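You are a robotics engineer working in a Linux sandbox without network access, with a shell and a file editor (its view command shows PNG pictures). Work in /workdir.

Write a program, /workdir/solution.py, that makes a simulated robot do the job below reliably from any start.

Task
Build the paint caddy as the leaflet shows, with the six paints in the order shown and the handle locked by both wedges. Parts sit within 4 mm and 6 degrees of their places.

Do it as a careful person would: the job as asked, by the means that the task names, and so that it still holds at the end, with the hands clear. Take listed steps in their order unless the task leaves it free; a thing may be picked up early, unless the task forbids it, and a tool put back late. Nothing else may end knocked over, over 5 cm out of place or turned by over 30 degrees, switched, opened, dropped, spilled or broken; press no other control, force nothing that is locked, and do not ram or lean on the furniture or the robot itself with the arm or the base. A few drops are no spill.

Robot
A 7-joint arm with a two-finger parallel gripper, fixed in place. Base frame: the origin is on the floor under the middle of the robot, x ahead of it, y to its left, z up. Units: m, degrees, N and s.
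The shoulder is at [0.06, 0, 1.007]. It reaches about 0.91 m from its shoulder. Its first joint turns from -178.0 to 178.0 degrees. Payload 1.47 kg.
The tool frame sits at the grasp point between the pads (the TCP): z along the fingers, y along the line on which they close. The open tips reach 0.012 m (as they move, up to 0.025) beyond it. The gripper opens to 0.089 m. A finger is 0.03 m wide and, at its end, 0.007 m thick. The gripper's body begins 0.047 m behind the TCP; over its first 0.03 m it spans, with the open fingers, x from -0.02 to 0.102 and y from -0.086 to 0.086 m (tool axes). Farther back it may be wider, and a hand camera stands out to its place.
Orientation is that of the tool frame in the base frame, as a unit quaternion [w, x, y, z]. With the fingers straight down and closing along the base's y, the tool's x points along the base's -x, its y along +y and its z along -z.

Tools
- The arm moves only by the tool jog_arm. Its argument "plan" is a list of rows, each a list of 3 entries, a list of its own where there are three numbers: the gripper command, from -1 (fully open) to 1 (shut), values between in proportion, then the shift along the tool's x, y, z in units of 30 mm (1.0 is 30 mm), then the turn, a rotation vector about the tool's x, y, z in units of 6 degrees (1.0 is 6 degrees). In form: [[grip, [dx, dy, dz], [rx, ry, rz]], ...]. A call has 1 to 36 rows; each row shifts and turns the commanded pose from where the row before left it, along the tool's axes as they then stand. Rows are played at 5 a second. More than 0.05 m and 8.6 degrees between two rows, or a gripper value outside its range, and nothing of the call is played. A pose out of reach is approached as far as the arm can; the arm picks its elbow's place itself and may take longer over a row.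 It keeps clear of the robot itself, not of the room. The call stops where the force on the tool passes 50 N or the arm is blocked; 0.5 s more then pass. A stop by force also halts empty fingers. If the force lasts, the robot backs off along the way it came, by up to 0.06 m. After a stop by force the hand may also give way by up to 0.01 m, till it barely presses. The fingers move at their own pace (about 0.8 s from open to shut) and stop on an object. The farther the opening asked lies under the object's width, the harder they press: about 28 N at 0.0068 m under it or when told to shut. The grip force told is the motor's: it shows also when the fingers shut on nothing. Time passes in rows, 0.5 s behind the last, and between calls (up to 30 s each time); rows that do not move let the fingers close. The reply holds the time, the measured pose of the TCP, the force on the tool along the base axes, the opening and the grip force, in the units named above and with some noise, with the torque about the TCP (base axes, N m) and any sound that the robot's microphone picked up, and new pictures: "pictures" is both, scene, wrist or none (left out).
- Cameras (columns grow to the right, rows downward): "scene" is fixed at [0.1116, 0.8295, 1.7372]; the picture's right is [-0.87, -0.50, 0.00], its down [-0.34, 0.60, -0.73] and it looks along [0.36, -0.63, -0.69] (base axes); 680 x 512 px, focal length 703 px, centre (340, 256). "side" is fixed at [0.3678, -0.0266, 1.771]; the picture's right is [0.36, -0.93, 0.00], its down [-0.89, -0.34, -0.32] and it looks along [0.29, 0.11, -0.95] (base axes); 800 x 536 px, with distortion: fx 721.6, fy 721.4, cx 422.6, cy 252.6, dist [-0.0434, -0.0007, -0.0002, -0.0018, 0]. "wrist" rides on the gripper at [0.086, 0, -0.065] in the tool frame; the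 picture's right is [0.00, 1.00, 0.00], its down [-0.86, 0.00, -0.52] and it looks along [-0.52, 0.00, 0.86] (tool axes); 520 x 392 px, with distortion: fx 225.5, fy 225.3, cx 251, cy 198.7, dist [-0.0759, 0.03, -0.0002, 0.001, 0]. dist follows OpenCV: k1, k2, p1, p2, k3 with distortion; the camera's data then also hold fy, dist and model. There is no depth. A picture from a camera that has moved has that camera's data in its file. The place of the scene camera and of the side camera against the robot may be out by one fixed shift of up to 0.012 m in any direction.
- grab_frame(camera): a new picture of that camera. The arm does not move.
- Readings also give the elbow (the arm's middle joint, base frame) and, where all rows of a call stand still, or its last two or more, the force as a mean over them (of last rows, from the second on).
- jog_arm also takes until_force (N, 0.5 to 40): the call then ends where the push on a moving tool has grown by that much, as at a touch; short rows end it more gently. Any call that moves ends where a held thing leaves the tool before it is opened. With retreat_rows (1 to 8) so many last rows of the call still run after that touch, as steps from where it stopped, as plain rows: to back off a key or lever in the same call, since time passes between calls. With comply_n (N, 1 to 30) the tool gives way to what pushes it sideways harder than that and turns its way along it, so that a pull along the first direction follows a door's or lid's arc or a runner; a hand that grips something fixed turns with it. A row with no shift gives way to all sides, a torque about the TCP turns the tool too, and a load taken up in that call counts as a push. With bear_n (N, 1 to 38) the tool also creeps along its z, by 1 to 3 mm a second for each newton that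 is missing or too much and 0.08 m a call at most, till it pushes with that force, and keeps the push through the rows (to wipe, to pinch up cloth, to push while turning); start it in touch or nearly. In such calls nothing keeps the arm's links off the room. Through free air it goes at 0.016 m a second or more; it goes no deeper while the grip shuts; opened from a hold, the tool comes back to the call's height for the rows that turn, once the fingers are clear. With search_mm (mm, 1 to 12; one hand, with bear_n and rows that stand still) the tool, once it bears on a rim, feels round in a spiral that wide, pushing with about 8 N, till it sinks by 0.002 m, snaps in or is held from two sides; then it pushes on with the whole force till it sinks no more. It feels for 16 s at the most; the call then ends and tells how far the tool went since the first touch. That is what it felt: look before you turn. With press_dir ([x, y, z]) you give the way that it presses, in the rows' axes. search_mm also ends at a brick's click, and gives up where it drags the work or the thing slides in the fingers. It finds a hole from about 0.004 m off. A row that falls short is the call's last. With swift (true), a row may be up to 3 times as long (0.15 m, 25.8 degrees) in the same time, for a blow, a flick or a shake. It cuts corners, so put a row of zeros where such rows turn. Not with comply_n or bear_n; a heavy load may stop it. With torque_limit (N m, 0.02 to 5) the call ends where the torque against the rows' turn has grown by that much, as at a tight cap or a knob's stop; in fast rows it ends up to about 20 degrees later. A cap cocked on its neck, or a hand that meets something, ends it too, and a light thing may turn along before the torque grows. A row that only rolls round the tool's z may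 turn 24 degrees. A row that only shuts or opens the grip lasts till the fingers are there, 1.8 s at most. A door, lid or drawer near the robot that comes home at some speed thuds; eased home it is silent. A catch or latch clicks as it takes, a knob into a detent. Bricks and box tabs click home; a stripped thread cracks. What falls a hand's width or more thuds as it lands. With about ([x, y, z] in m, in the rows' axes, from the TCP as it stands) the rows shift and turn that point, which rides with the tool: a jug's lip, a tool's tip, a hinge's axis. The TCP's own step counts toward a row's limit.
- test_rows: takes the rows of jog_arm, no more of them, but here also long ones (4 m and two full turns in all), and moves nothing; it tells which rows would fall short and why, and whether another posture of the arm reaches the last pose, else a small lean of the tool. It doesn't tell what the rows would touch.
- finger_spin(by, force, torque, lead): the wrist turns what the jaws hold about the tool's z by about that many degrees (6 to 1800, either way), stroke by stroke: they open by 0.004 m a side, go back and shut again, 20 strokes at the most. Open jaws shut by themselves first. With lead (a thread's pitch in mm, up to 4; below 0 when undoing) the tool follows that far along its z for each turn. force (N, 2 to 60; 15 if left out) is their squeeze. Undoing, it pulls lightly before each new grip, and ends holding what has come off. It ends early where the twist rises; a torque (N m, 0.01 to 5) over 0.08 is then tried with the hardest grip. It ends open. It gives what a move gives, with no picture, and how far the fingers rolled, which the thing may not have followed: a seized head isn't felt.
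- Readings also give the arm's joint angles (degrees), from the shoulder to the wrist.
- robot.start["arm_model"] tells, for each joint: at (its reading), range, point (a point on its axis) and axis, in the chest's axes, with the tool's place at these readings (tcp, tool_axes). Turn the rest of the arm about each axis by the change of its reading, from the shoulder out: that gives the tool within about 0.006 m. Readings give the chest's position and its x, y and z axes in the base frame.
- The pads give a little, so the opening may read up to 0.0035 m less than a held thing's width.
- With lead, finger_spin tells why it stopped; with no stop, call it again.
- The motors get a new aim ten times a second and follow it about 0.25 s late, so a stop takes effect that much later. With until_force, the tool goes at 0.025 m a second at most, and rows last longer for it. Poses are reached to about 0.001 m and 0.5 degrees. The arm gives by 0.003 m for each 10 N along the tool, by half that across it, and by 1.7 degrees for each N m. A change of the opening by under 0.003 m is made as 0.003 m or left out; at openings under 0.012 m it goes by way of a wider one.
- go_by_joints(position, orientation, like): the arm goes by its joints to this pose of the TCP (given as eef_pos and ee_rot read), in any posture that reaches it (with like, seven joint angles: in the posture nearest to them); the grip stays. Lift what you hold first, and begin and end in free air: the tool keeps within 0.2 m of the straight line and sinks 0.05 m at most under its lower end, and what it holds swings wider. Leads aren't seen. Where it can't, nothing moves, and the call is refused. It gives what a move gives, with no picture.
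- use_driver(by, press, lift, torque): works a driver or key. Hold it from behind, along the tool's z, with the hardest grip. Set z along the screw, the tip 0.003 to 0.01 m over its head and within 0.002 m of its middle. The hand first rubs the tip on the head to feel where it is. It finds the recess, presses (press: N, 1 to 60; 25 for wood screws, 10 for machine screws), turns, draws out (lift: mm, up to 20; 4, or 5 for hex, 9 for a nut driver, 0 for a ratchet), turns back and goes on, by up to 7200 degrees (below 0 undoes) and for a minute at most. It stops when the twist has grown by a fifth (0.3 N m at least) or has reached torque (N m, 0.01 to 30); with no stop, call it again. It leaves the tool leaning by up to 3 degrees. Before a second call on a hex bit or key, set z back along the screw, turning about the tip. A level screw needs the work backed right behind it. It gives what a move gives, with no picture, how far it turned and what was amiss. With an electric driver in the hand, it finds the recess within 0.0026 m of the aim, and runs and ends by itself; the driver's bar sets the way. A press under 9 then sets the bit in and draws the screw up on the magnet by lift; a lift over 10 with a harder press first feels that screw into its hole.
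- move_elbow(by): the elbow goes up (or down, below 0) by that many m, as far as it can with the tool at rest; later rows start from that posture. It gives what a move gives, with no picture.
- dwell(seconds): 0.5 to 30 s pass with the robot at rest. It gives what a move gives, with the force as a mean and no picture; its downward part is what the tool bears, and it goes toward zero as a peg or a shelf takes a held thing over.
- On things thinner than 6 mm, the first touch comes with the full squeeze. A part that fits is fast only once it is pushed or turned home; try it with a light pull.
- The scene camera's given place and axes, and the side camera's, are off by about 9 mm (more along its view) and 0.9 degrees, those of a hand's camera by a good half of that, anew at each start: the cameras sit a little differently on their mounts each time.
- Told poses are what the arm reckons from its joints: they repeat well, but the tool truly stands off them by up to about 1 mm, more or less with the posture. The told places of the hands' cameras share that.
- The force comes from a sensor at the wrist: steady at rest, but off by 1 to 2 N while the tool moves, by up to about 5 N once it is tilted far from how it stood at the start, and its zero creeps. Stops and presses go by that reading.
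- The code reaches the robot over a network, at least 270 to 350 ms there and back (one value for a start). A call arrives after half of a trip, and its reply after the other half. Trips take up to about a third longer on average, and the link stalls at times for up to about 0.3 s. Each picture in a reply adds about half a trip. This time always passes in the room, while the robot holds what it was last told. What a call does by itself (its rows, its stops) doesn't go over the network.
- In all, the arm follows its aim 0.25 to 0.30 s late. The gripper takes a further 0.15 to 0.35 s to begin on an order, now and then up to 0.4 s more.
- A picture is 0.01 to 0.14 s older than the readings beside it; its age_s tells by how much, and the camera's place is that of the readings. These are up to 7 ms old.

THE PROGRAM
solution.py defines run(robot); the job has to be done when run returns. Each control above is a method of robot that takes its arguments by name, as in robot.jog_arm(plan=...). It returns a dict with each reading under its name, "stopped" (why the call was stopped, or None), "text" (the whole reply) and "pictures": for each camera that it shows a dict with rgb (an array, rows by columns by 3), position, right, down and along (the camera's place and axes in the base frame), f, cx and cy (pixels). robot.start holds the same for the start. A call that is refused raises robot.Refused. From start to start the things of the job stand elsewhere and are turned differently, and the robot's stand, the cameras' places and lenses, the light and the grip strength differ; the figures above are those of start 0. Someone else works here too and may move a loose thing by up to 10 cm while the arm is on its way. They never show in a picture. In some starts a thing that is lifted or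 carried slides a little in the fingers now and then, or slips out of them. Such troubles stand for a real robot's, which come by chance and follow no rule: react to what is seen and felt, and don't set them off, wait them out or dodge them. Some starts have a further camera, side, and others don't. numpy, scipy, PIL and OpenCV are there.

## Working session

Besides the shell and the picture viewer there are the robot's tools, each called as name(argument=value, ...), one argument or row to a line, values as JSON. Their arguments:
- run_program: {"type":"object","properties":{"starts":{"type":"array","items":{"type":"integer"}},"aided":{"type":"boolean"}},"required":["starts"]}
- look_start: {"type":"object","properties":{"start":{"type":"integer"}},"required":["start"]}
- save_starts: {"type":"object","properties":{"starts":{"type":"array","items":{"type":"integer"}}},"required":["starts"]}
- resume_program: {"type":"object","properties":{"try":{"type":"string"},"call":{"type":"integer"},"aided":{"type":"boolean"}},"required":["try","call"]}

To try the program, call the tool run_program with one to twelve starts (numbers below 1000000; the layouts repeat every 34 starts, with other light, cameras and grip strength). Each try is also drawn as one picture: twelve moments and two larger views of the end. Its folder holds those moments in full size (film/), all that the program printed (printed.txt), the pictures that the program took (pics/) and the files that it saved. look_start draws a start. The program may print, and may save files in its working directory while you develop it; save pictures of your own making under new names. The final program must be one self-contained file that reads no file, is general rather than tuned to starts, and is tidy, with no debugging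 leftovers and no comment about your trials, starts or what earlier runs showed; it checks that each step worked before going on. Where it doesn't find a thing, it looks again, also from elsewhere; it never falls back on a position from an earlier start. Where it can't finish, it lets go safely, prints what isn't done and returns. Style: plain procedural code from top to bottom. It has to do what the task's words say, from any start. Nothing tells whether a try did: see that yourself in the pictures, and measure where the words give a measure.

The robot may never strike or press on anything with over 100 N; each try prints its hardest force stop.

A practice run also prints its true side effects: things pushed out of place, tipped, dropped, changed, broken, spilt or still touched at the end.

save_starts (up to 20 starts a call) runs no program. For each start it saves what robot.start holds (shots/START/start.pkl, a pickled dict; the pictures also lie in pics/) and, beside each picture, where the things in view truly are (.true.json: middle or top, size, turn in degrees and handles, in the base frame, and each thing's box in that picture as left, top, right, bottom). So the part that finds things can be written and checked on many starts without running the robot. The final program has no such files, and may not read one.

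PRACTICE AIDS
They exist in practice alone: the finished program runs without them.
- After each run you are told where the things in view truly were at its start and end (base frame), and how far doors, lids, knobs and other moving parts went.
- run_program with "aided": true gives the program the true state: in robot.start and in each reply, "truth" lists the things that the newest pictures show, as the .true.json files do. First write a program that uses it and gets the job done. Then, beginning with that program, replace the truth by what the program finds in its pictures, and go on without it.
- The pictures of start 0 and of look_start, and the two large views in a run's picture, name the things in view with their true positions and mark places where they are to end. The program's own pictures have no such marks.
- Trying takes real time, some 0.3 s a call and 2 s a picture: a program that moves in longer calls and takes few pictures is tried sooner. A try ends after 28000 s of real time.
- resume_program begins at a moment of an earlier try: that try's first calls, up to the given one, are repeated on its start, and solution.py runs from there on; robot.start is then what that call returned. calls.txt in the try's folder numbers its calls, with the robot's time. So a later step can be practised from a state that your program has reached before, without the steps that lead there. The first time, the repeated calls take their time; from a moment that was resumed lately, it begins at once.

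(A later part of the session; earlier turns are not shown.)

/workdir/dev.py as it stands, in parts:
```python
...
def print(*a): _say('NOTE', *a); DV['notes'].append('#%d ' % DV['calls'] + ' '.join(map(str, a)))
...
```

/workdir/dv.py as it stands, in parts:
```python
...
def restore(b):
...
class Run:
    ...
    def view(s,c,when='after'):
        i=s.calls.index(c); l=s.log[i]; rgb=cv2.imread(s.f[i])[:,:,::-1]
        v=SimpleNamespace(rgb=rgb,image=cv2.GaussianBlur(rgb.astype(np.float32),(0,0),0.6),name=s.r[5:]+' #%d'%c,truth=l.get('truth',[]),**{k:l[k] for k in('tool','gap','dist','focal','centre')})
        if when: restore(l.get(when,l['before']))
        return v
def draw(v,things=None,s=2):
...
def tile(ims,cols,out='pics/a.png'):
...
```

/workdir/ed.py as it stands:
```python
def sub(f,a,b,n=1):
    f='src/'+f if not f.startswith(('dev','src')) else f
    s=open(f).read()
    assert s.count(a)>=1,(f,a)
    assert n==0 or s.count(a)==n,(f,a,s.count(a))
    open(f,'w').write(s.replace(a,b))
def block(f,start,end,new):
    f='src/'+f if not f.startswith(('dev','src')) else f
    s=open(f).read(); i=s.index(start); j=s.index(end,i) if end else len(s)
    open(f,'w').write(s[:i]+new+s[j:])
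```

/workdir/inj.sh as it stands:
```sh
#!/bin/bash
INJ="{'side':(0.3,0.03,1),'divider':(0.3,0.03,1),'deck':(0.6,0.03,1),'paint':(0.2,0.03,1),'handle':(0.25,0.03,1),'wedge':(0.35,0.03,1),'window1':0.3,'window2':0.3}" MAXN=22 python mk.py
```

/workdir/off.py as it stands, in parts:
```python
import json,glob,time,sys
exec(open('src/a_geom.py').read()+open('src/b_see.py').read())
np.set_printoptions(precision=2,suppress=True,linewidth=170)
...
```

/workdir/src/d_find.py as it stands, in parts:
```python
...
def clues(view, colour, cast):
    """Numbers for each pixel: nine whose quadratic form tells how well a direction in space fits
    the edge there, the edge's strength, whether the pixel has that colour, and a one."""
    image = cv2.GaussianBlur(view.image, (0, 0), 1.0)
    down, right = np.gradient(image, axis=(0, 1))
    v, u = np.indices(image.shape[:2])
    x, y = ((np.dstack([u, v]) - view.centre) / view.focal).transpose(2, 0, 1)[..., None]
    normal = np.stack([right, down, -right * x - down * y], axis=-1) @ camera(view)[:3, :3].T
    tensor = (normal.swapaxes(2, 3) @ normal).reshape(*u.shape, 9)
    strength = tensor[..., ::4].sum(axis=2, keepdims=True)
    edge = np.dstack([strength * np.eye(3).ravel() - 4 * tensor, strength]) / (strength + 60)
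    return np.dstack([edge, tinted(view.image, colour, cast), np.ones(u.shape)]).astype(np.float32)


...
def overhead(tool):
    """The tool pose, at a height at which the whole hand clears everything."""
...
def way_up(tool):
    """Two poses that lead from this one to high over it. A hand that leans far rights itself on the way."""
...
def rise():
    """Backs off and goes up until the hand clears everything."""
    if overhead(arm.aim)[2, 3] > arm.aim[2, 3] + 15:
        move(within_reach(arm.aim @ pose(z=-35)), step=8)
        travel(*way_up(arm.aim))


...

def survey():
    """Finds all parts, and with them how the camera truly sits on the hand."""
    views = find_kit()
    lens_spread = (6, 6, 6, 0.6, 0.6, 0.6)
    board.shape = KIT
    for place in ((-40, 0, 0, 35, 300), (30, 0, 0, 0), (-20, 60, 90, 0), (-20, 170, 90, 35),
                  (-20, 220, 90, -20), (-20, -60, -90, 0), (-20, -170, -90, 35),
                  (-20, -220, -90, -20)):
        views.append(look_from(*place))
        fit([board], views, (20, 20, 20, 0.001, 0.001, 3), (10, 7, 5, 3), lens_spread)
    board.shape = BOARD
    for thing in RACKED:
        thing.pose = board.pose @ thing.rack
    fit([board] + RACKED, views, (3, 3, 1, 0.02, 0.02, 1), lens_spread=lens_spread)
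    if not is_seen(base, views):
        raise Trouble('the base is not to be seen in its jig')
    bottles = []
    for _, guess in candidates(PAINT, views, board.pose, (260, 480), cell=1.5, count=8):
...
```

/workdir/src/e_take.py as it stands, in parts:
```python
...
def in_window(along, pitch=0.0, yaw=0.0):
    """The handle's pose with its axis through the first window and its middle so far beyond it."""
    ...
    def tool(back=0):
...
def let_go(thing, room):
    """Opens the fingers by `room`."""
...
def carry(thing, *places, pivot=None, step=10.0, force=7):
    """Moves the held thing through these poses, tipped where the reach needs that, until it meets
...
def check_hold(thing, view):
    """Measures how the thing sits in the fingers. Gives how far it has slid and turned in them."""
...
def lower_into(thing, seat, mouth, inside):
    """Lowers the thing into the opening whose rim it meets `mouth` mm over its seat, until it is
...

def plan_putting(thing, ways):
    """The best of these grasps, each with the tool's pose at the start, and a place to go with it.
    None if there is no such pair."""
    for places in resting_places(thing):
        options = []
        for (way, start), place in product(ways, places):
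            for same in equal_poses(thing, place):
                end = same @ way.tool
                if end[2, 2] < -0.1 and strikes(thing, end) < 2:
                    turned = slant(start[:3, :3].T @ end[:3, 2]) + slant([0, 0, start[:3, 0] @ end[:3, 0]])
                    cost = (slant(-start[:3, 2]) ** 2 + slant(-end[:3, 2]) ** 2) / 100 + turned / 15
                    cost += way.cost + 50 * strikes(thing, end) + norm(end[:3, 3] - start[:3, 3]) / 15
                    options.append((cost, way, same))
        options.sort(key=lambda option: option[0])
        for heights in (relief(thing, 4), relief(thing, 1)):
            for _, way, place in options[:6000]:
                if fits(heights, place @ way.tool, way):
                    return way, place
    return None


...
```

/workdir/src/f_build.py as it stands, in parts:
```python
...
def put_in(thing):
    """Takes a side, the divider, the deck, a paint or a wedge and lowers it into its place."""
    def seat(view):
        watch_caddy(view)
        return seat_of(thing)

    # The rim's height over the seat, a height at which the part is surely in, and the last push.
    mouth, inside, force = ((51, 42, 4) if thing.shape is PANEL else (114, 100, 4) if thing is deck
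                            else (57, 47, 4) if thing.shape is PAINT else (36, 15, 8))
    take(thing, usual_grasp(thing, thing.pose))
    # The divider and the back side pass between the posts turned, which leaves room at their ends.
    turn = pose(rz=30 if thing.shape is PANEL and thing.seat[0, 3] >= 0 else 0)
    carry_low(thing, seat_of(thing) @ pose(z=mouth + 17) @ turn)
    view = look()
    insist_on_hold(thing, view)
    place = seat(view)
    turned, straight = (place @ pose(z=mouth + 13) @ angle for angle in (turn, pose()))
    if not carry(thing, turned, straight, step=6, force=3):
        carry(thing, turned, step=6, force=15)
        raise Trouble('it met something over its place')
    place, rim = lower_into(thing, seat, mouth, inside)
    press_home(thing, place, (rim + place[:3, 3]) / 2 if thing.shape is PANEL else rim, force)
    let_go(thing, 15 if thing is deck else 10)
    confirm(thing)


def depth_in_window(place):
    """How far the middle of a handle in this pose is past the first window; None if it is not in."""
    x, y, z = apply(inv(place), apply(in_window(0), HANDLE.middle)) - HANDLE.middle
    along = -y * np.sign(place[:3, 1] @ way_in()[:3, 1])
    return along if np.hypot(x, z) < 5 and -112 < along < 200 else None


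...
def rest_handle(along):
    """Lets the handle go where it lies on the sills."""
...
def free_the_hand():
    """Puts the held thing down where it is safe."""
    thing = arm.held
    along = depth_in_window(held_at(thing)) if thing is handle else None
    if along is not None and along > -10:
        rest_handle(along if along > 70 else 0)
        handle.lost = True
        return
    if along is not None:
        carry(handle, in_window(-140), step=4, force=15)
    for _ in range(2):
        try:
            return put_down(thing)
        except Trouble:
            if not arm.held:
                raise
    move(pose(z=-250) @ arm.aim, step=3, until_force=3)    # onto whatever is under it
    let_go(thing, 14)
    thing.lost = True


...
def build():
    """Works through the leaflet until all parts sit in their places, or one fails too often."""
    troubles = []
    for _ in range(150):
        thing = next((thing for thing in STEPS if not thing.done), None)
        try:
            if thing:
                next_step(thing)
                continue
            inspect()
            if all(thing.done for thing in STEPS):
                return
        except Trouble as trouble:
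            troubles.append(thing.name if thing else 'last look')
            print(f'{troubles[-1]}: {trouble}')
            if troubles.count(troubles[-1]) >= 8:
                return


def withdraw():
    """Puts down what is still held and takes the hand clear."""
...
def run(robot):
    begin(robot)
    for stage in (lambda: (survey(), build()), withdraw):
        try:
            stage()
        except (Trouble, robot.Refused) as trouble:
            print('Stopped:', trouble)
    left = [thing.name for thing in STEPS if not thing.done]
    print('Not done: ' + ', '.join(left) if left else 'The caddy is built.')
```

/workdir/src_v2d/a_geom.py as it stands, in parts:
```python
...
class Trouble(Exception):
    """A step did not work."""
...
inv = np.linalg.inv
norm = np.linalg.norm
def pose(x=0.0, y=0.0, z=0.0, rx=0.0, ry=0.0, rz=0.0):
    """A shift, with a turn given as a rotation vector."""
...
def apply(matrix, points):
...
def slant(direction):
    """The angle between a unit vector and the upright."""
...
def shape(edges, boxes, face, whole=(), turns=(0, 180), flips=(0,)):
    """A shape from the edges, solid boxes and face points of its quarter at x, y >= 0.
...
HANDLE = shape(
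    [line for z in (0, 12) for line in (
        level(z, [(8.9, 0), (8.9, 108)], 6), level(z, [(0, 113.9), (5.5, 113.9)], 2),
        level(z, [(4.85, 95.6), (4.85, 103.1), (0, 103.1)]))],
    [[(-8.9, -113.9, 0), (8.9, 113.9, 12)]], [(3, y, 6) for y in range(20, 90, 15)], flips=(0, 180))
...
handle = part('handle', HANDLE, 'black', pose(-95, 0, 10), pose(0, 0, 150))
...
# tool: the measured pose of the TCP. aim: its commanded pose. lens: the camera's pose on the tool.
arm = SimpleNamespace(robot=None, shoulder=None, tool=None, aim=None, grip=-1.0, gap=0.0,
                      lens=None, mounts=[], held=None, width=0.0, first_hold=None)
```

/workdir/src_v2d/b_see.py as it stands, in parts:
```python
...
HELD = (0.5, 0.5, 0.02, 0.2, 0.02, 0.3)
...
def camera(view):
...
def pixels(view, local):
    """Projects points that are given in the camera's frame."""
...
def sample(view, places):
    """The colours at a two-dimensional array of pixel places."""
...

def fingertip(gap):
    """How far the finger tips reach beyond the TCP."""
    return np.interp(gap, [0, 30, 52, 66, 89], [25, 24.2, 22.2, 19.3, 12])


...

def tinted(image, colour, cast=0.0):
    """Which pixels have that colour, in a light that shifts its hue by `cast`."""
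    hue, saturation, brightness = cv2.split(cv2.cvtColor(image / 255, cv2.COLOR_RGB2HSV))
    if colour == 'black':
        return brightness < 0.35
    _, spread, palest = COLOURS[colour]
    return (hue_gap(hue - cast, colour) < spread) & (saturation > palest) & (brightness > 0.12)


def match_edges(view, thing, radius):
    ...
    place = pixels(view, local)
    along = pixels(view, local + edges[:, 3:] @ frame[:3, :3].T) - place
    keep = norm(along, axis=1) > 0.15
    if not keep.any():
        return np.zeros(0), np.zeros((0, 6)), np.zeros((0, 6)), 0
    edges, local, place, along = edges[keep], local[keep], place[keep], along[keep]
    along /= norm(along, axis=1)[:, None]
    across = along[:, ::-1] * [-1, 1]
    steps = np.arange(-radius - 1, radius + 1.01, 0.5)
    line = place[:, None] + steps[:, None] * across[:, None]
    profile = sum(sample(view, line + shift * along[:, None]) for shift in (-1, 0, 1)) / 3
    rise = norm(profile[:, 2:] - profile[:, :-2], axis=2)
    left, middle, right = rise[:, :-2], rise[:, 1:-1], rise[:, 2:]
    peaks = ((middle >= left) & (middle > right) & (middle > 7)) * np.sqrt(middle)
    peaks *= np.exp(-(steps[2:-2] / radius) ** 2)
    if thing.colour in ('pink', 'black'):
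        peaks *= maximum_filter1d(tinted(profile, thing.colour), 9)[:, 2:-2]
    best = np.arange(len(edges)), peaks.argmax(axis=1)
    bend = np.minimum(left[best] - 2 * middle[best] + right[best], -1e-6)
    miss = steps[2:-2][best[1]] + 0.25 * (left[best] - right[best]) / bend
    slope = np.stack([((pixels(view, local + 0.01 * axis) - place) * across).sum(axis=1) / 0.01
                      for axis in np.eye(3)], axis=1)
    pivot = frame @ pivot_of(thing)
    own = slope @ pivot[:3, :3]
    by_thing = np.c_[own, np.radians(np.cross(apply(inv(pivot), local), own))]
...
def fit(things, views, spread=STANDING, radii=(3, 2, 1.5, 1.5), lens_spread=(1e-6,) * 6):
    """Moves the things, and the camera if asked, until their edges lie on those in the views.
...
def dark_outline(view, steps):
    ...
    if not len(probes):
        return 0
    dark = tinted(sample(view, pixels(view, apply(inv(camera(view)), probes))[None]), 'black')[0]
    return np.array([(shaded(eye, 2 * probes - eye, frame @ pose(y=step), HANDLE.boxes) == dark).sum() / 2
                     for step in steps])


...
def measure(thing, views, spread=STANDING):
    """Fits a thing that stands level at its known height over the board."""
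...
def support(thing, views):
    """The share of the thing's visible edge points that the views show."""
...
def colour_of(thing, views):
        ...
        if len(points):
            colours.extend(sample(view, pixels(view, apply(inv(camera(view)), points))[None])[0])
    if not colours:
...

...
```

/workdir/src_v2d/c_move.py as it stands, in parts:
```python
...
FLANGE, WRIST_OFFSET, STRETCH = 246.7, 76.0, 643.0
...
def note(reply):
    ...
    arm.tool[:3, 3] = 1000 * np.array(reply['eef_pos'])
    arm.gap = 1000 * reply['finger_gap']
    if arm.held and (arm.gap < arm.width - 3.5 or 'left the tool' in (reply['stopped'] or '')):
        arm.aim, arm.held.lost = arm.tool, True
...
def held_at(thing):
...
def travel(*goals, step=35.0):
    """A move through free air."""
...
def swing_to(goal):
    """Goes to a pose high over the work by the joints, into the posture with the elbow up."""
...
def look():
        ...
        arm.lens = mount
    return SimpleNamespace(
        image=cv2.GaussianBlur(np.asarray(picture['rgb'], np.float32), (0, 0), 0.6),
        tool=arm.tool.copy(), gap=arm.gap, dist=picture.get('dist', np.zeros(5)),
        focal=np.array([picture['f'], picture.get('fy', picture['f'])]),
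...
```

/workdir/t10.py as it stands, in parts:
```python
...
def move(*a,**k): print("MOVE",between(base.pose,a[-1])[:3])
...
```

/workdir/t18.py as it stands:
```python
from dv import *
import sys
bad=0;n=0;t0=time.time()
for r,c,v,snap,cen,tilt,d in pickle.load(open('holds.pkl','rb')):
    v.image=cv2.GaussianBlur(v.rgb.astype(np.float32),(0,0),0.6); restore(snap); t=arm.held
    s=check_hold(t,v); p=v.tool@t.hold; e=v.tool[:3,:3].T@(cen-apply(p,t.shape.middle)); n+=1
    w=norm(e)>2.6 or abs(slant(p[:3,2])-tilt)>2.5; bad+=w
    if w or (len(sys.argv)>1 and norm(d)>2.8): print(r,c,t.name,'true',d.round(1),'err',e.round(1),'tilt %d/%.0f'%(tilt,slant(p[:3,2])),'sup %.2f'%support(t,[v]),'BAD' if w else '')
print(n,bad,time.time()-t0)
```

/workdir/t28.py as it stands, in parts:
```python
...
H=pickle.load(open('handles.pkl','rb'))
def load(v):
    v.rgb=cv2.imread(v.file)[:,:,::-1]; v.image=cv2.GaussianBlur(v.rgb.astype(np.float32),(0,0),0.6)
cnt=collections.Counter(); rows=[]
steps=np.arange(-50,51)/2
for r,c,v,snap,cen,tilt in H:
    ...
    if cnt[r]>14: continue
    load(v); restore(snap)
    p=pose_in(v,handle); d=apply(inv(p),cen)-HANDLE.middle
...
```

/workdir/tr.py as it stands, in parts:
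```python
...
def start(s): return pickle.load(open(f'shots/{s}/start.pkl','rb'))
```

```bash
cd /workdir && cp -r src src_v2e && cat > e1.py <<'E'
from ed import *
sub('b_see.py','''def tinted(image, colour, cast=0.0):
    """Which pixels have that colour, in a light that shifts its hue by `cast`."""
    hue, saturation, brightness = cv2.split(cv2.cvtColor(image / 255, cv2.COLOR_RGB2HSV))
    if colour == 'black':
        return brightness < 0.35
''','''def tinted(view, samples, colour, cast=0.0):
    """Which samples of the view have that colour, in a light that shifts its hue by `cast`."""
    hue, saturation, brightness = cv2.split(cv2.cvtColor(samples / 255, cv2.COLOR_RGB2HSV))
    if colour == 'black':
        return brightness < 0.53 * view.light
''')
sub('b_see.py','tinted(profile, thing.colour)','tinted(view, profile, thing.colour)')
sub('b_see.py',"""    dark = tinted(sample(view, pixels(view, apply(inv(camera(view)), probes))[None]), 'black')[0]
""","""    dark = tinted(view, colours_at(view, probes), 'black')[0]
""")
sub('b_see.py','''def fingertip(gap):''','''def colours_at(view, points):
    """The colours of points in space, as a picture of one row."""
    return sample(view, pixels(view, apply(inv(camera(view)), points))[None])


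def fingertip(gap):''')
sub('b_see.py',"colours.extend(sample(view, pixels(view, apply(inv(camera(view)), points))[None])[0])","colours.extend(colours_at(view, points)[0])")
sub('d_find.py','tinted(view.image, colour, cast)','tinted(view, view.image, colour, cast)')
sub('c_move.py','''    return SimpleNamespace(
        image=cv2.GaussianBlur(np.asarray(picture['rgb'], np.float32), (0, 0), 0.6),
''','''    image = cv2.GaussianBlur(np.asarray(picture['rgb'], np.float32), (0, 0), 0.6)
    return SimpleNamespace(
        image=image, light=np.percentile(image.max(axis=2), 85) / 255,
''')
s=open('dv.py').read()
s=s.replace("        if when: restore(","        v.light=np.percentile(v.image.max(axis=2),85)/255\n        if when: restore(")
s+='''def load(v):
    if not hasattr(v,'rgb'): v.rgb=cv2.imread(v.file)[:,:,::-1]
    v.image=cv2.GaussianBlur(v.rgb.astype(np.float32),(0,0),0.6); v.light=np.percentile(v.image.max(axis=2),85)/255
'''
open('dv.py','w').write(s)
s=open('t18.py').read().replace("v.image=cv2.GaussianBlur(v.rgb.astype(np.float32),(0,0),0.6);","load(v);"); open('t18.py','w').write(s)
E
PYTHONPATH=. python e1.py; cat > t30.py <<'E'
from dv import *
H=pickle.load(open('handles.pkl','rb')); n=bad=0
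for r,c,v,snap,cen,tilt in H:
    if pickle.loads(snap)['held']!='handle': continue
    load(v); restore(snap); t=handle; h0=t.hold
    d=v.tool[:3,:3].T@(cen-apply(v.tool@h0,t.shape.middle))
    fit([t],[v],HELD); s0=support(t,[v]); t.hold=h0
    s=check_hold(t,v); p=v.tool@t.hold; e=v.tool[:3,:3].T@(cen-apply(p,t.shape.middle)); n+=1
    w=norm(e)>2.8 or abs(slant(p[:3,2])-tilt)>2.5; bad+=w
    if w or s0<0.7 or norm(d)>2.8: print(r,c,'true',d.round(1),'err',e.round(1),'tilt %d/%.0f'%(tilt,slant(p[:3,2])),'sup %.2f %.2f'%(s0,support(t,[v])),'BAD' if w else '')
    del v.rgb,v.image
print(n,bad)
E
python t30.py
```

```text
025_start10 485 true [-1.   0.2 -0.2] err [-1.   0.1 -0.2] tilt 0/0 sup 0.69 0.69 
029_start21 486 true [17.4  0.1 -0.8] err [17.4 -0.  -0.8] tilt 0/0 sup 0.72 0.72 BAD
030_start12 408 true [ 0.8 -0.3  0.6] err [ 0.8 -0.4  0.6] tilt 0/0 sup 0.66 0.66 
030_start22 406 true [ 0.1 -0.2  3.1] err [ 0.2 -0.3 -3.8] tilt 3/1 sup 0.56 0.88 BAD
030_start22 408 true [-0.5 -0.2 -4.2] err [-0.6 -0.2 -4.2] tilt 2/0 sup 0.82 0.82 BAD
030_start3 490 true [24.9  0.7 -0.5] err [24.9  1.  -1.1] tilt 0/0 sup 0.67 0.77 BAD
030_start3 492 true [25.6  1.  -0.3] err [25.6  1.  -0.3] tilt 0/0 sup 0.74 0.74 BAD
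030_start3 494 true [25.3  0.6 -0.6] err [25.3  0.6 -0.6] tilt 0/0 sup 0.64 0.64 BAD
030_start3 496 true [25.3  0.7 -0.4] err [25.3  0.8 -0.4] tilt 0/0 sup 0.79 0.79 BAD
030_start3 499 true [25.3  1.4 -0.9] err [25.3  1.3 -0.9] tilt 0/0 sup 0.72 0.72 BAD
030_start3 502 true [25.1  0.7 -0.9] err [25.1  0.7 -0.9] tilt 0/0 sup 0.55 0.55 BAD
030_start3 538 true [-0.   0.2 -0.4] err [-0.   0.2 -0.4] tilt 5/6 sup 0.67 0.67 
034_start39 414 true [-1.1 -0.5  7.6] err [-0.4 -0.5 -1.1] tilt 5/5 sup 0.61 0.94 
034_start44 445 true [ 1.2  0.2 -0.4] err [ 0.9 -0.3 -7.1] tilt 1/0 sup 0.63 0.80 BAD
034_start44 447 true [ 1.9  0.6 -6.8] err [ 1.8  0.6 -6.8] tilt 1/0 sup 0.75 0.75 BAD
034_start44 449 true [ 1.  -0.1 -6.6] err [ 1.  -0.1 -6.6] tilt 0/0 sup 0.75 0.75 BAD
034_start44 451 true [ 1.1  0.5 -6.3] err [ 1.1  0.5 -6.3] tilt 0/0 sup 0.75 0.75 BAD
034_start44 454 true [ 1.7 -0.4  0.1] err [-24.    0.    0.1] tilt 12/1 sup 0.21 0.15 BAD
034_start44 457 true [-23.9  -0.    3.8] err [-47.9  -0.    3.8] tilt 21/1 sup 0.00 0.00 BAD
034_start44 487 true [ 0.  -0.8 -0.1] err [ 0.4 -1.  -0.3] tilt 8/8 sup 0.21 0.85 
034_start44 523 true [-18.   -0.6   6.7] err [-18.7  -0.7   5.3] tilt 4/4 sup 0.21 0.85 BAD
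034_start44 526 true [-18.4  -0.8   5.7] err [-18.4  -0.8   5.7] tilt 3/3 sup 0.83 0.83 BAD
034_start44 529 true [-18.   -0.3   5.7] err [-18.   -0.3   5.7] tilt 3/3 sup 0.85 0.85 BAD
034_start57 505 true [-6.5 -0.2 10.4] err [0.1 0.1 0.1] tilt 4/4 sup 0.25 0.82 
207 18
```

```bash
cd /workdir && cat > t31.py <<'E'
from dv import *
ims=[]
for r,c in (('034_start44',445),('030_start22',406)):
    R=Run(r); v=R.view(c,'before'); fit([handle],[v],HELD); a=draw(v,[handle],3); check_hold(handle,v); b=draw(v,[handle],3)
    ims+= [a[:,560:960],b[:,560:960]]
tile(ims,4)
E
python t31.py
```

```text
(no output)
```

View /workdir/pics/a.png

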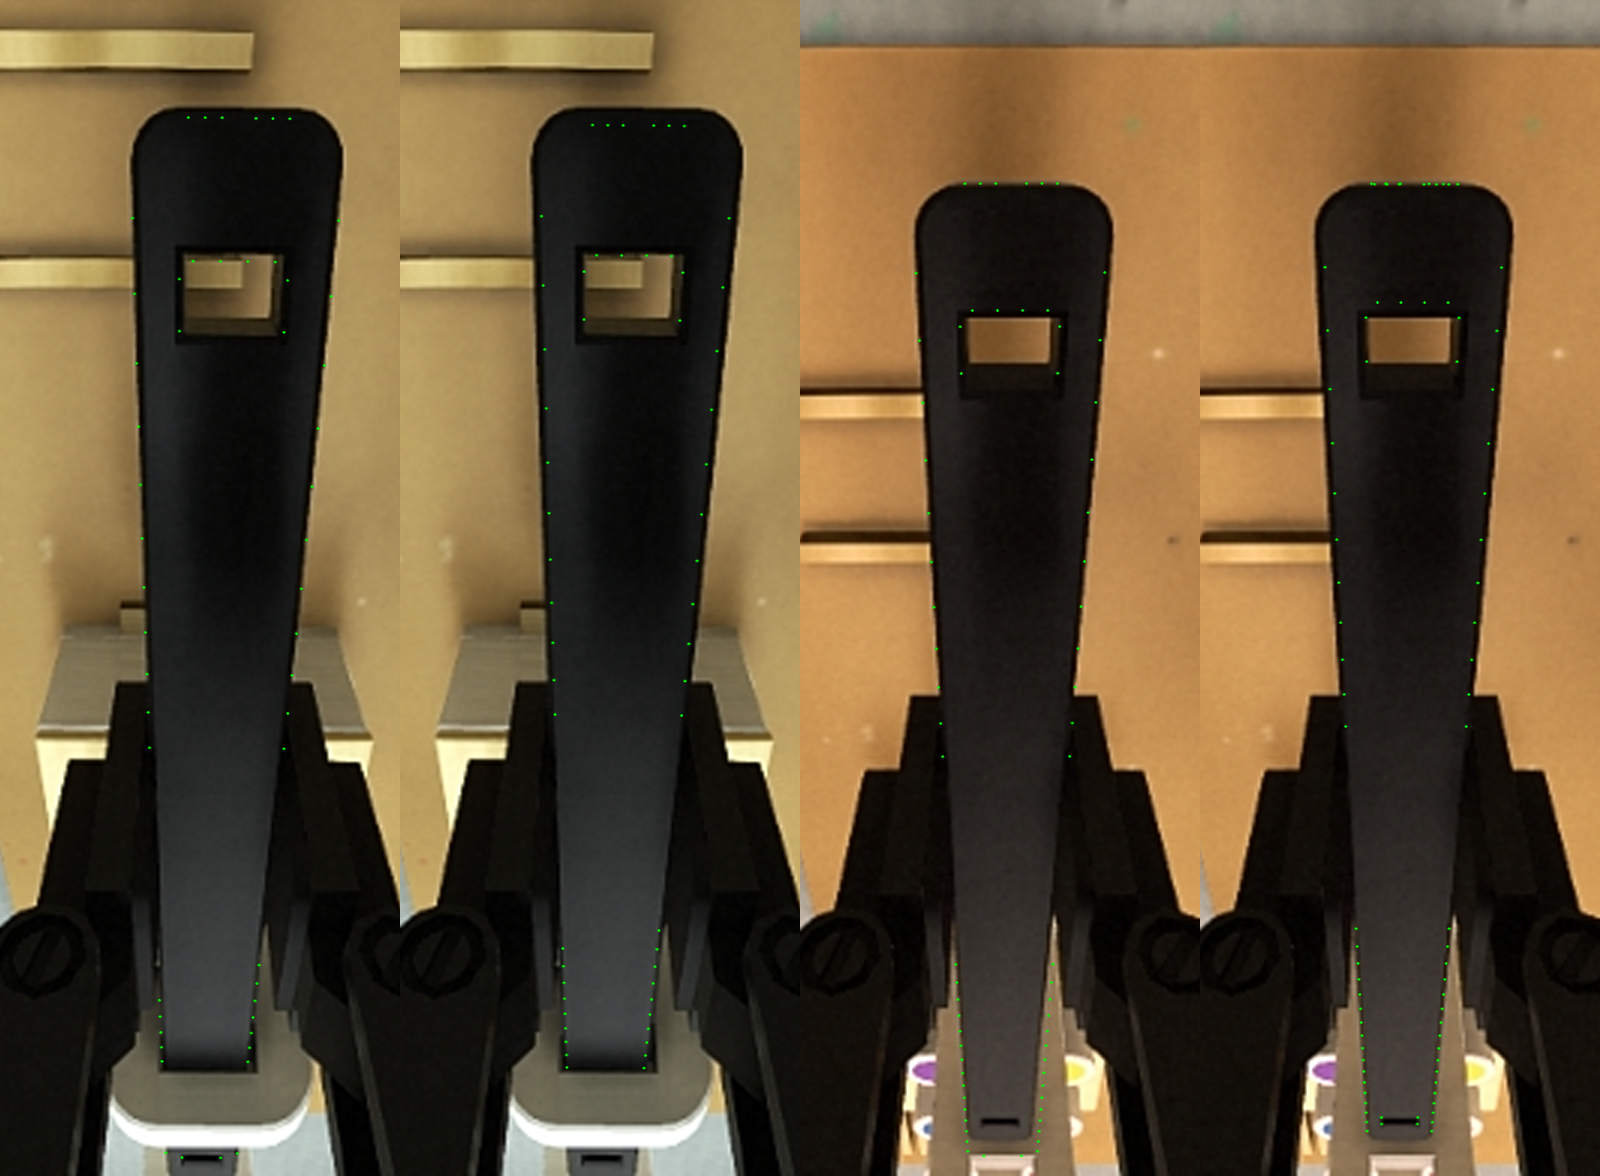

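```bash
cd /workdir && cat > e1.py <<'E'
from ed import *
sub('b_see.py','''    peaks = ((middle >= left) & (middle > right) & (middle > 7)) * np.sqrt(middle)
''','''    faintest = 22 if thing.colour == 'black' else 7    # the sheen on a rounded edge is no edge
    peaks = ((middle >= left) & (middle > right) & (middle > faintest)) * np.sqrt(middle)
''')
E
PYTHONPATH=. python e1.py; python t30.py | grep -v '034_start44 [45][5-9]\|034_start44 52\|030_start3 49'; cat > t32.py <<'E'
from dv import *
import collections
H=pickle.load(open('handles.pkl','rb')); cnt=collections.Counter(); E=[];S=[]
for r,c,v,snap,cen,tilt in H:
    if pickle.loads(snap)['held']=='handle': continue
    cnt[r]+=1
    if cnt[r]>12 or cnt[r]%2: continue
    load(v); restore(snap); d=apply(inv(handle.pose),cen)-HANDLE.middle
    p0=handle.pose@pose(y=d[1]); e=[]
    for off in (0,10,-10):
        handle.pose=p0@pose(y=off); measure(handle,[v]); e.append((apply(inv(handle.pose),cen)-HANDLE.middle)[1])
        if off==0: S.append(support(handle,[v]))
    E.append(e)
    if abs(e[0])>2 or S[-1]<.5: print(r,c,np.array(e),'%.2f'%S[-1])
    del v.rgb,v.image
E=np.abs(E); print(len(E),(E>2).sum(axis=0),np.percentile(S,[0,5,25,50]))
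E
python t32.py
```

```text
025_start10 485 true [-1.   0.2 -0.2] err [-1.   0.1 -0.2] tilt 0/0 sup 0.61 0.61 
025_start10 487 true [-0.7  0.3  0.1] err [-0.7  0.4  0.1] tilt 0/0 sup 0.53 0.53 
025_start12 406 true [ 0.5 -0.6 -1.3] err [ 0.5 -0.6 -1.3] tilt 0/0 sup 0.50 0.50 
025_start13 395 true [-0.2 -0.3 -0.2] err [-0.2 -0.2 -0.2] tilt 0/0 sup 0.60 0.60 
025_start13 418 true [0.2 0.4 0.2] err [0.2 0.4 0.2] tilt 0/0 sup 0.60 0.60 
025_start13 420 true [-0.6  0.3 -0.2] err [-0.6  0.4 -0.2] tilt 0/0 sup 0.61 0.61 
025_start28 416 true [-1.1 -0.1 -0.5] err [-1.1 -0.1 -0.5] tilt 0/0 sup 0.62 0.62 
025_start5 464 true [0.2 0.2 0.1] err [0.2 0.2 0.1] tilt 0/0 sup 0.53 0.53 
025_start8 488 true [ 0.2 -0.8  0.6] err [ 0.2 -0.8  0.6] tilt 0/0 sup 0.56 0.56 
029_start1 515 true [-0.7 -0.3 -0.2] err [-0.7 -0.3 -0.2] tilt 0/0 sup 0.64 0.64 
029_start1 519 true [-0.2  0.5 -0.2] err [-0.2  0.5 -0.2] tilt 0/0 sup 0.49 0.49 
029_start1 521 true [-0.6 -0.1 -0.1] err [-0.6 -0.1 -0.1] tilt 0/0 sup 0.49 0.49 
029_start1 523 true [-0.5 -0.  -0.2] err [-0.5 -0.  -0.2] tilt 0/0 sup 0.47 0.47 
029_start1 525 true [-0.6  0.1 -0.2] err [-0.6  0.1 -0.2] tilt 0/0 sup 0.42 0.42 
029_start1 526 true [-0.6  0.  -0.3] err [-0.6 -0.  -0.3] tilt 0/0 sup 0.42 0.42 
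029_start11 419 true [-1.4  0.1  0.3] err [-1.4  0.2  0.3] tilt 0/0 sup 0.68 0.68 
029_start11 423 true [-1.5  0.9 -0. ] err [-1.5  0.9 -0. ] tilt 0/0 sup 0.49 0.49 
029_start17 478 true [-0.   0.3  0.2] err [-0.   0.2  0.2] tilt 0/0 sup 0.56 0.56 
029_start19 676 true [ 0.3 -0.6 -1.5] err [ 0.3 -0.6 -1.5] tilt 1/0 sup 0.70 0.70 
029_start2 473 true [-0.3  1.2 -1.1] err [-0.3  1.2 -1.1] tilt 0/0 sup 0.62 0.62 
029_start20 855 true [-0.2  0.1 -0. ] err [-0.2  0.2 -0. ] tilt 0/0 sup 0.54 0.54 
029_start21 470 true [ 0.7  0.  -0.7] err [ 0.7 -0.  -0.7] tilt 0/0 sup 0.58 0.58 
029_start21 486 true [17.4  0.1 -0.8] err [17.4 -0.  -0.8] tilt 0/0 sup 0.70 0.70 BAD
029_start33 477 true [-0.5  0.2 -0.5] err [-0.5  0.3 -0.5] tilt 0/0 sup 0.54 0.54 
029_start6 585 true [-1.4 -0.5 -1.6] err [-1.4 -0.5 -1.6] tilt 0/0 sup 0.65 0.65 
030_start12 404 true [0.2 0.  0.5] err [ 0.2 -0.1 -1.1] tilt 0/0 sup 0.66 0.77 
030_start12 408 true [ 0.8 -0.3  0.6] err [ 0.8 -0.4  0.6] tilt 0/0 sup 0.34 0.34 
030_start12 424 true [ 2.5 -0.1 -0.4] err [ 2.5 -0.2 -0.4] tilt 0/0 sup 0.62 0.62 
030_start12 440 true [-0.5 -0.5 -0.5] err [-0.5 -0.6 -0.5] tilt 0/0 sup 0.67 0.67 
030_start14 469 true [-0.2  0.8  0.2] err [-0.2  0.8  0.2] tilt 0/0 sup 0.69 0.69 
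030_start16 501 true [ 0.6 -0.2  0.5] err [ 0.6 -0.1  0.5] tilt 0/0 sup 0.49 0.49 
030_start22 406 true [ 0.1 -0.2  3.1] err [ 0.3 -0.2  0.4] tilt 3/3 sup 0.50 0.80 
030_start22 408 true [-0.5 -0.2 -4.2] err [-0.6 -0.6 -4.2] tilt 2/0 sup 0.60 0.60 BAD
030_start22 460 true [-0.5 -0.6  0.8] err [-0.5 -0.6  0.8] tilt 0/0 sup 0.60 0.60 
030_start27 499 true [ 0.1  0.3 -0.7] err [ 0.1  0.2 -0.7] tilt 0/0 sup 0.65 0.65 
030_start27 503 true [-0.6 -0.2 -0.9] err [-0.6 -0.1 -0.9] tilt 0/0 sup 0.53 0.53 
030_start28 425 true [ 1.3 -0.1 -0.4] err [ 1.3 -0.1 -0.4] tilt 0/0 sup 0.58 0.58 
030_start3 378 true [-1.4  0.7 -0.3] err [-1.4  0.9 -0.3] tilt 0/0 sup 0.58 0.58 
030_start3 382 true [-1.   0.5 -0.3] err [-1.   0.5 -0.3] tilt 0/0 sup 0.56 0.56 
030_start3 502 true [25.1  0.7 -0.9] err [25.1  0.6 -0.9] tilt 0/0 sup 0.39 0.39 BAD
030_start3 535 true [-0.4  1.1 -0.5] err [-0.4  1.2 -0.5] tilt 5/6 sup 0.67 0.67 
030_start3 538 true [-0.   0.2 -0.4] err [-0.   0.2 -0.4] tilt 5/6 sup 0.58 0.58 
030_start8 501 true [0.4 0.  0.2] err [0.4 0.  0.2] tilt 0/0 sup 0.63 0.63 
034_start34 611 true [-0.1  0.2 -0.2] err [-0.1  0.2 -0.2] tilt 0/0 sup 0.54 0.54 
034_start39 414 true [-1.1 -0.5  7.6] err [-0.4 -0.5 -1.4] tilt 5/6 sup 0.59 0.82 
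034_start39 481 true [-0.4  0.2 -0.8] err [-0.4  0.2 -0.8] tilt 0/0 sup 0.68 0.68 
034_start39 485 true [-0.6  0.5 -0.9] err [-0.6  0.6 -0.9] tilt 0/0 sup 0.50 0.50 
034_start41 359 true [-0.3  0.2  0.1] err [-0.3  0.2  0.1] tilt 0/0 sup 0.58 0.58 
034_start43 798 true [-1.4  0.7  0.3] err [-1.4  0.7  0.3] tilt 0/0 sup 0.59 0.59 
034_start44 445 true [ 1.2  0.2 -0.4] err [ 0.9  0.2 -0.4] tilt 1/0 sup 0.58 0.58 
034_start44 447 true [ 1.9  0.6 -6.8] err [ 1.8  0.5 -6.8] tilt 1/0 sup 0.24 0.24 BAD
034_start44 449 true [ 1.  -0.1 -6.6] err [ 1.2  0.4 -0. ] tilt 0/0 sup 0.26 0.54 
034_start47 443 true [-1.1  0.4 -0.1] err [-1.1  0.5 -0.1] tilt 0/0 sup 0.63 0.63 
034_start49 456 true [-0.8  0.2 -0.6] err [ 0.1  0.1 -1.1] tilt 0/0 sup 0.66 0.78 
034_start49 485 true [ 0.3 -0.  -0.9] err [ 0.3 -0.  -0.9] tilt 0/0 sup 0.54 0.54 
034_start52 466 true [-0.5  0.3 -0.8] err [-0.5  0.3 -0.8] tilt 0/0 sup 0.70 0.70 
034_start52 470 true [-0.9  0.5 -0.8] err [-0.9  0.4 -0.8] tilt 0/0 sup 0.56 0.56 
034_start57 505 true [-6.5 -0.2 10.4] err [-6.5 -0.4 10.4] tilt 4/0 sup 0.22 0.22 BAD
034_start57 549 true [ 0.   0.3 -0.3] err [ 0.   0.5 -0.3] tilt 0/0 sup 0.64 0.64 
034_start57 553 true [1.  0.3 0.3] err [1.  0.3 0.3] tilt 0/0 sup 0.57 0.57 
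034_start60 401 true [-0.1  0.3  0.7] err [-0.1  0.2  0.7] tilt 0/0 sup 0.63 0.63 
207 16
025_start10 496 [  0. -10.  10.] 0.00
025_start10 521 [ -0. -10.  10.] 0.00
025_start12 415 [  0. -10.  10.] 0.00
025_start12 441 [ -0. -10.  10.] 0.00
025_start13 429 [  0. -10.  10.] 0.00
025_start13 454 [ -0. -10.  10.] 0.00
025_start28 425 [ -0. -10.  10.] 0.00
025_start28 450 [  0. -10.  10.] 0.00
025_start5 473 [  0. -10.  10.] 0.00
025_start5 498 [  0. -10.  10.] 0.00
025_start8 497 [  0. -10.  10.] 0.00
025_start8 517 [  0. -10.  10.] 0.00
025_start8 523 [  0. -10.  10.] 0.00
029_start1 550 [ -0. -10.  10.] 0.00
029_start1 575 [ -0. -10.  10.] 0.00
029_start11 432 [ -0. -10.  10.] 0.00
029_start11 457 [ -0. -10.  10.] 0.00
029_start17 487 [  0. -10.  10.] 0.00
029_start17 512 [ -0. -10.  10.] 0.00
029_start19 685 [  0. -10.  10.] 0.00
029_start19 700 [  0. -10.  10.] 0.00
029_start19 707 [ -0. -10.  10.] 0.00
029_start2 482 [ -0. -10.  10.] 0.00
029_start2 507 [  0. -10.  10.] 0.00
029_start20 864 [  0. -10.  10.] 0.00
029_start20 884 [  0. -10.  10.] 0.00
029_start20 890 [  0. -10.  10.] 0.00
029_start21 498 [ -0. -10.  10.] 0.00
029_start33 486 [  0. -10.  10.] 0.00
029_start33 507 [0.21 1.11 1.05] 0.49
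029_start6 594 [  0. -10.  10.] 0.00
029_start6 619 [  0. -10.  10.] 0.00
030_start12 449 [ -0. -10.  10.] 0.00
030_start14 478 [  0. -10.  10.] 0.00
030_start16 510 [ -0. -10.  10.] 0.00
030_start16 535 [ -0. -10.  10.] 0.00
030_start22 469 [  0. -10.  10.] 0.00
030_start22 495 [0.02 1.36 0.  ] 0.40
030_start27 512 [ -0. -10.  10.] 0.00
030_start27 537 [ -0. -10.  10.] 0.00
030_start27 548 [-0.01 -9.97 10.03] 0.39
030_start28 434 [  0. -10.  10.] 0.00
030_start3 391 [  0. -10.  10.] 0.00
030_start3 416 [ -0. -10.  10.] 0.00
030_start8 510 [  0. -10.  10.] 0.00
030_start8 535 [ -0. -10.  10.] 0.00
034_start34 623 [  0. -10.  10.] 0.00
034_start34 642 [  0. -10.  10.] 0.00
034_start39 494 [  0. -10.  10.] 0.00
034_start39 519 [ -0. -10.  10.] 0.00
034_start39 532 [-0.26 -1.09 -1.1 ] 0.38
034_start41 368 [ -0. -10.  10.] 0.00
034_start41 393 [  0. -10.  10.] 0.00
034_start43 807 [  0. -10.  10.] 0.00
034_start47 452 [  0. -10.  10.] 0.00
034_start47 477 [  0. -10.  10.] 0.00
034_start49 494 [  0. -10.  10.] 0.00
034_start49 519 [ -0. -10.  10.] 0.00
034_start52 479 [  0. -10.  10.] 0.00
034_start52 504 [ -0. -10.  10.] 0.00
034_start57 562 [  0. -10.  10.] 0.00
034_start57 587 [ -0. -10.  10.] 0.00
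034_start60 410 [  0. -10.  10.] 0.00
034_start60 430 [  0. -10.  10.] 0.00
192 [ 0 70 74] [0.   0.   0.   0.66]
```

```bash
cd /workdir && cat > e1.py <<'E'
from ed import *
sub('b_see.py','''    faintest = 22 if thing.colour == 'black' else 7    # the sheen on a rounded edge is no edge
    peaks = ((middle >= left) & (middle > right) & (middle > faintest)) * np.sqrt(middle)
    peaks *= np.exp(-(steps[2:-2] / radius) ** 2)
''','''    peaks = ((middle >= left) & (middle > right) & (middle > 7)) * np.sqrt(middle)
    peaks *= np.exp(-(steps[2:-2] / radius) ** 2) * (np.abs(steps[2:-2]) <= radius)
    if thing.colour == 'black':    # the sheen just inside its outline is no edge
        peaks *= middle > 0.25 * maximum_filter1d(middle, 15)
''')
sub('b_see.py','steps = np.arange(-radius - 1, radius + 1.01, 0.5)','steps = np.arange(-radius - 4, radius + 4.01, 0.5)')
E
PYTHONPATH=. python e1.py; python t30.py | grep -v '034_start44 [45][5-9]\|034_start44 52\|030_start3 49' | awk '{if($NF=="BAD" || $(NF)<0.55 || $(NF)!=$(NF-1))print}'; python t32.py | grep -v ' 0.00$'
```

```text
029_start21 486 true [17.4  0.1 -0.8] err [17.4 -0.  -0.8] tilt 0/0 sup 0.72 0.72 BAD
030_start22 406 true [ 0.1 -0.2  3.1] err [ 0.2 -0.2  0.5] tilt 3/2 sup 0.51 0.86 
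030_start22 408 true [-0.5 -0.2 -4.2] err [-0.6 -0.2 -4.2] tilt 2/0 sup 0.68 0.68 BAD
030_start3 502 true [25.1  0.7 -0.9] err [25.1  0.7 -0.9] tilt 0/0 sup 0.55 0.55 BAD
034_start39 414 true [-1.1 -0.5  7.6] err [-0.4 -0.5 -1.1] tilt 5/5 sup 0.61 0.94 
034_start44 447 true [ 1.9  0.6 -6.8] err [ 2.3  0.8 -6.4] tilt 1/0 sup 0.47 0.62 BAD
034_start44 449 true [ 1.  -0.1 -6.6] err [ 1.5  0.2 -6.3] tilt 0/0 sup 0.49 0.60 BAD
034_start57 505 true [-6.5 -0.2 10.4] err [0.1 0.1 0.1] tilt 4/4 sup 0.25 0.82 
207 16
192 [ 0 70 77] [0.   0.   0.   0.79]
```

```bash
cd /workdir && sed -n '/^def match_edges/,/^def fit/p' src/b_see.py | sed -n 14,32p; timeout 550 python t18.py
```

```text
    edges, local, place, along = edges[keep], local[keep], place[keep], along[keep]
    along /= norm(along, axis=1)[:, None]
    across = along[:, ::-1] * [-1, 1]
    steps = np.arange(-radius - 4, radius + 4.01, 0.5)
    line = place[:, None] + steps[:, None] * across[:, None]
    profile = sum(sample(view, line + shift * along[:, None]) for shift in (-1, 0, 1)) / 3
    rise = norm(profile[:, 2:] - profile[:, :-2], axis=2)
    left, middle, right = rise[:, :-2], rise[:, 1:-1], rise[:, 2:]
    peaks = ((middle >= left) & (middle > right) & (middle > 7)) * np.sqrt(middle)
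    peaks *= np.exp(-(steps[2:-2] / radius) ** 2) * (np.abs(steps[2:-2]) <= radius)
    if thing.colour == 'black':    # the sheen just inside its outline is no edge
        peaks *= middle > 0.25 * maximum_filter1d(middle, 15)
    if thing.colour in ('pink', 'black'):
        peaks *= maximum_filter1d(tinted(view, profile, thing.colour), 9)[:, 2:-2]
    best = np.arange(len(edges)), peaks.argmax(axis=1)
    bend = np.minimum(left[best] - 2 * middle[best] + right[best], -1e-6)
    miss = steps[2:-2][best[1]] + 0.25 * (left[best] - right[best]) / bend
    slope = np.stack([((pixels(view, local + 0.01 * axis) - place) * across).sum(axis=1) / 0.01
                      for axis in np.eye(3)], axis=1)
019_start0 58 back side true [-2.6  0.6  1. ] err [-3.1  0.6  1. ] tilt 0/0 sup 0.68 BAD
022_start13 33 front side true [-1.4 -0.3  3.8] err [-1.4 -0.3  3.8] tilt 0/0 sup 0.80 BAD
022_start13 102 divider true [ 5.7 -0.6 18.3] err [ 5.7 -0.4  3.7] tilt 0/0 sup 0.96 BAD
022_start31 58 back side true [-0.4 -0.2  2.9] err [-0.3 -0.   2.9] tilt 0/0 sup 0.90 BAD
022_start31 350 handle true [-4.   0.2 -0.2] err [-4.   0.3 -0.2] tilt 0/0 sup 0.83 BAD
022_start31 366 handle true [-6.7 -0.   0.1] err [-6.7  0.1  0.1] tilt 0/0 sup 0.78 BAD
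022_start31 408 handle true [-7.1  0.1 -0.3] err [-7.1  0.2 -0.3] tilt 0/0 sup 0.80 BAD
022_start31 424 handle true [-8.2 -0.7 -0.2] err [-8.2 -0.5 -0.2] tilt 0/0 sup 0.81 BAD
022_start9 416 right wedge true [-2.8 -0.1 -1.2] err [-2.7 -0.1 -1.2] tilt 0/0 sup 0.50 BAD
023_start27 33 front side true [ 0.3  0.4 18.2] err [0.5 0.6 7.7] tilt 0/4 sup 0.91 BAD
023_start29 228 divider true [-1.1  1.1 24.5] err [-1.   0.3 19.4] tilt 5/3 sup 0.63 BAD
45 11 13.493591785430908
```

```bash
cd /workdir && cat > t33.py <<'E'
from dv import *
rows=[]
for r in sorted(glob.glob('runs/0[23]*/log.pkl')):
    try: L=pickle.load(open(r,'rb'))
    except Exception: continue
    for l in L:
        f=apply(l['tool'],[0,0,-246.7])-[60,0,1007]
        if norm(f[:2])<290: rows.append((norm(f[:2]).round(),f.round(),r[5:-8],l['call'],round(slant(-l['tool'][:3,2]))))
rows.sort(key=lambda x:x[0])
print(len(rows))
for x in [x for x in rows if x[3]>25][:25]: print(*x)
E
python t33.py
```

```text
147
122.0 [102.  68. -40.] 034_start47 214 52
146.0 [146.  10. 113.] 023_start29 131 71
153.0 [153.  11. -70.] 023_start29 158 70
153.0 [153.  10. -69.] 023_start29 179 70
161.0 [124. 102.   1.] 029_start33 401 50
166.0 [155.  59. -66.] 034_start58 101 69
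174.0 [157.  76. -85.] 034_start47 217 52
178.0 [173. -44.  -1.] 034_start41 253 50
180.0 [173.  49.  -1.] 034_start52 271 50
201.0 [192. -59. -46.] 029_start20 649 58
204.0 [176. 102. -48.] 029_start33 404 50
209.0 [205. -39. -64.] 022_start7 107 69
213.0 [212.  10.  -2.] 023_start29 134 71
213.0 [213.  12. -61.] 034_start49 94 68
218.0 [218.   8. -96.] 023_start29 182 71
222.0 [155. 159. -64.] 032_start31 177 69
225.0 [217. -61. -70.] 030_start3 439 59
227.0 [219.  59. -98.] 034_start58 104 71
229.0 [225. -44. -49.] 034_start41 256 51
233.0 [227.  50. -46.] 034_start52 274 50
245.0 [245. -15. -73.] 029_start20 354 71
249.0 [247.  35. 209.] 023_start29 615 28
251.0 [244.  60. -73.] 025_start16 200 72
251.0 [193. 160. -79.] 029_start25 81 72
254.0 [254.  10. -68.] 029_start20 220 70
```

```bash
cd /workdir && cat > t34.py <<'E'
import glob,re,numpy as np
rows=[]
for f in sorted(glob.glob('runs/0[23]*/log.txt')):
    prev=None
    for l in open(f):
        m=re.match(r'#(\d+) \S+\s+move (ok|STOP)\s+\[(.*?)\] err \[(.*?)\] F \[(.*?)\] \[(.*?)\]',l)
        if not m: continue
        p=np.array(m[3].split(),float); T=np.array(m[6].split(','),float)
        if prev is not None and 25<abs(prev[0][5])<35 and abs(p[5])<12 and 65<p[2]<80 and abs(p[1])<5: rows.append((round(T[2]-prev[1][2],2),round(np.linalg.norm(T-prev[1]),2),f[5:-8],m[1],m[2]))
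        prev=p,T
rows.sort(key=lambda r:-abs(r[0])); print(len(rows))
for r in rows[:8]: print(r)
E
python t34.py
```

```text
147
(np.float64(0.53), np.float64(0.62), '034_start58', '175', 'ok')
(np.float64(0.23), np.float64(0.24), '022_start13', '103', 'STOP')
(np.float64(0.08), np.float64(0.15), '021_start0', '99', 'ok')
(np.float64(0.07), np.float64(0.08), '030_start27', '114', 'ok')
(np.float64(0.02), np.float64(0.04), '022_start23', '99', 'ok')
(np.float64(-0.02), np.float64(0.03), '023_start13', '125', 'ok')
(np.float64(-0.02), np.float64(0.1), '023_start27', '234', 'ok')
(np.float64(-0.02), np.float64(0.04), '029_start11', '114', 'ok')
```

```bash
cd /workdir && cat > e1.py <<'E'
from ed import *
sub('a_geom.py','''arm = SimpleNamespace(robot=None, shoulder=None, tool=None, aim=None, grip=-1.0, gap=0.0,
                      lens=None,''','''arm = SimpleNamespace(robot=None, shoulder=None, tool=None, aim=None, grip=-1.0, gap=0.0, twist=0.0,
                      lens=None,''')
sub('c_move.py',"""    arm.gap = 1000 * reply['finger_gap']
""","""    arm.gap, arm.twist = 1000 * reply['finger_gap'], reply['wrist_torque'][2]
""")
sub('f_build.py','''    if not carry(thing, turned, straight, step=6, force=3):
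        carry(thing, turned, step=6, force=15)
        raise Trouble('it met something over its place')
    place, rim = lower_into(thing, seat, mouth, inside)
''','''    twist = arm.twist
    try:
        if not carry(thing, turned, straight, step=6, force=3) or abs(arm.twist - twist) > 0.12:
            raise Trouble('it met something over its place')
        place, rim = lower_into(thing, seat, mouth, inside)
    except Trouble:
        if arm.held:
            carry(thing, turned, step=6, force=15)
        raise
''')
sub('f_build.py','np.hypot(x, z) < 5 and','np.hypot(x, z) < 10 and')
sub('f_build.py','''    along = depth_in_window(held_at(thing)) if thing is handle else None
    if along is not None and along > -10:
        rest_handle(along if along > 70 else 0)
        handle.lost = True
        return
    if along is not None:
        carry(handle, in_window(-140), step=4, force=15)
''','''    along = depth_in_window(held_at(thing)) if thing is handle else None
    if along is not None:    # it must not be lifted while it is in a window
        goal = along if along > 70 else 0 if along > -10 else -140
        drawn = carry(handle, held_at(handle) @ pose(y=goal - along), step=2)
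        if goal > -140 or not drawn:
            let_go(handle, 14)
            handle.lost = True
            return
''')
sub('d_find.py','''        travel(*way_up(arm.aim))
''','''        raised, top = way_up(arm.aim)
        if not move(raised, top):    # a joint may be at its end
            move(overhead(arm.aim), until_force=10)
            swing_to(top)
''')
sub('e_take.py','''def plan_putting(thing, ways):''','''def strain(tool):
    """The cost of a pose of the hand: for its lean, and for a wrist close to the robot's body."""
    wrist = apply(tool, [0, 0, -FLANGE - 70]) - arm.shoulder
    return slant(-tool[:3, 2]) ** 2 / 100 + max(240 - norm(wrist[:2]), 0) / 3


def plan_putting(thing, ways):''')
sub('e_take.py','cost = (slant(-start[:3, 2]) ** 2 + slant(-end[:3, 2]) ** 2) / 100 + turned / 15','cost = strain(start) + strain(end) + turned / 15')
sub('f_build.py','''    for stage in (lambda: (survey(), build()), withdraw):
        try:
            stage()
        except (Trouble, robot.Refused) as trouble:
            print('Stopped:', trouble)
''','''    try:
        survey()
        build()
    except (Trouble, robot.Refused) as trouble:
        print('Stopped:', trouble)
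    try:
        withdraw()
    except (Trouble, robot.Refused) as trouble:
        print('The hand is not clear:', trouble)
''')
E
PYTHONPATH=. python e1.py; cat t10.py; python t10.py 034_start38 214 'back side'
```

```text
import dv
from dv import *
import sys
# t10 run call name : plan the stand-up from a saved state
restore(open(f'runs/{sys.argv[1]}/state_{sys.argv[2]}.pkl','rb').read())
t=[t for t in THINGS if t.name.startswith(sys.argv[3])][0]
def take(thing,w): print('TAKE',between(np.eye(4),w.tool),w.width,w.opening,attitude(thing.pose@w.slack@w.tool))
def move(*a,**k): print("MOVE",between(base.pose,a[-1])[:3])
def come_down(t,g): print("DOWN",between(base.pose,t)[:3],attitude(t)); arm.aim=t
def put_at(t,p): print('PUT',between(base.pose,p))
dv.take,dv.move,dv.come_down,dv.put_at,dv.square_deck=take,move,come_down,put_at,lambda:0
t0=time.time()
try: stand_up(t)
except Trouble as e: print(e)
print(time.time()-t0)
TAKE [   0.      2.89   63.46  110.4  -110.4    29.58] 6 54.0 [ -37.49  -60.94 -110.58]
MOVE [-96.02  45.62 265.08]
PUT [-106.15  140.46   -0.13   -0.      0.      0.09]
3.224783182144165
```

```bash
cd /workdir && sed -i 's/troubles.count(troubles\[-1\]) >= 8/troubles.count(troubles[-1]) >= 10/' src/f_build.py && ./inj.sh && python -c "import solution" && rm -f log.txt
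```

```text
(no output)
```

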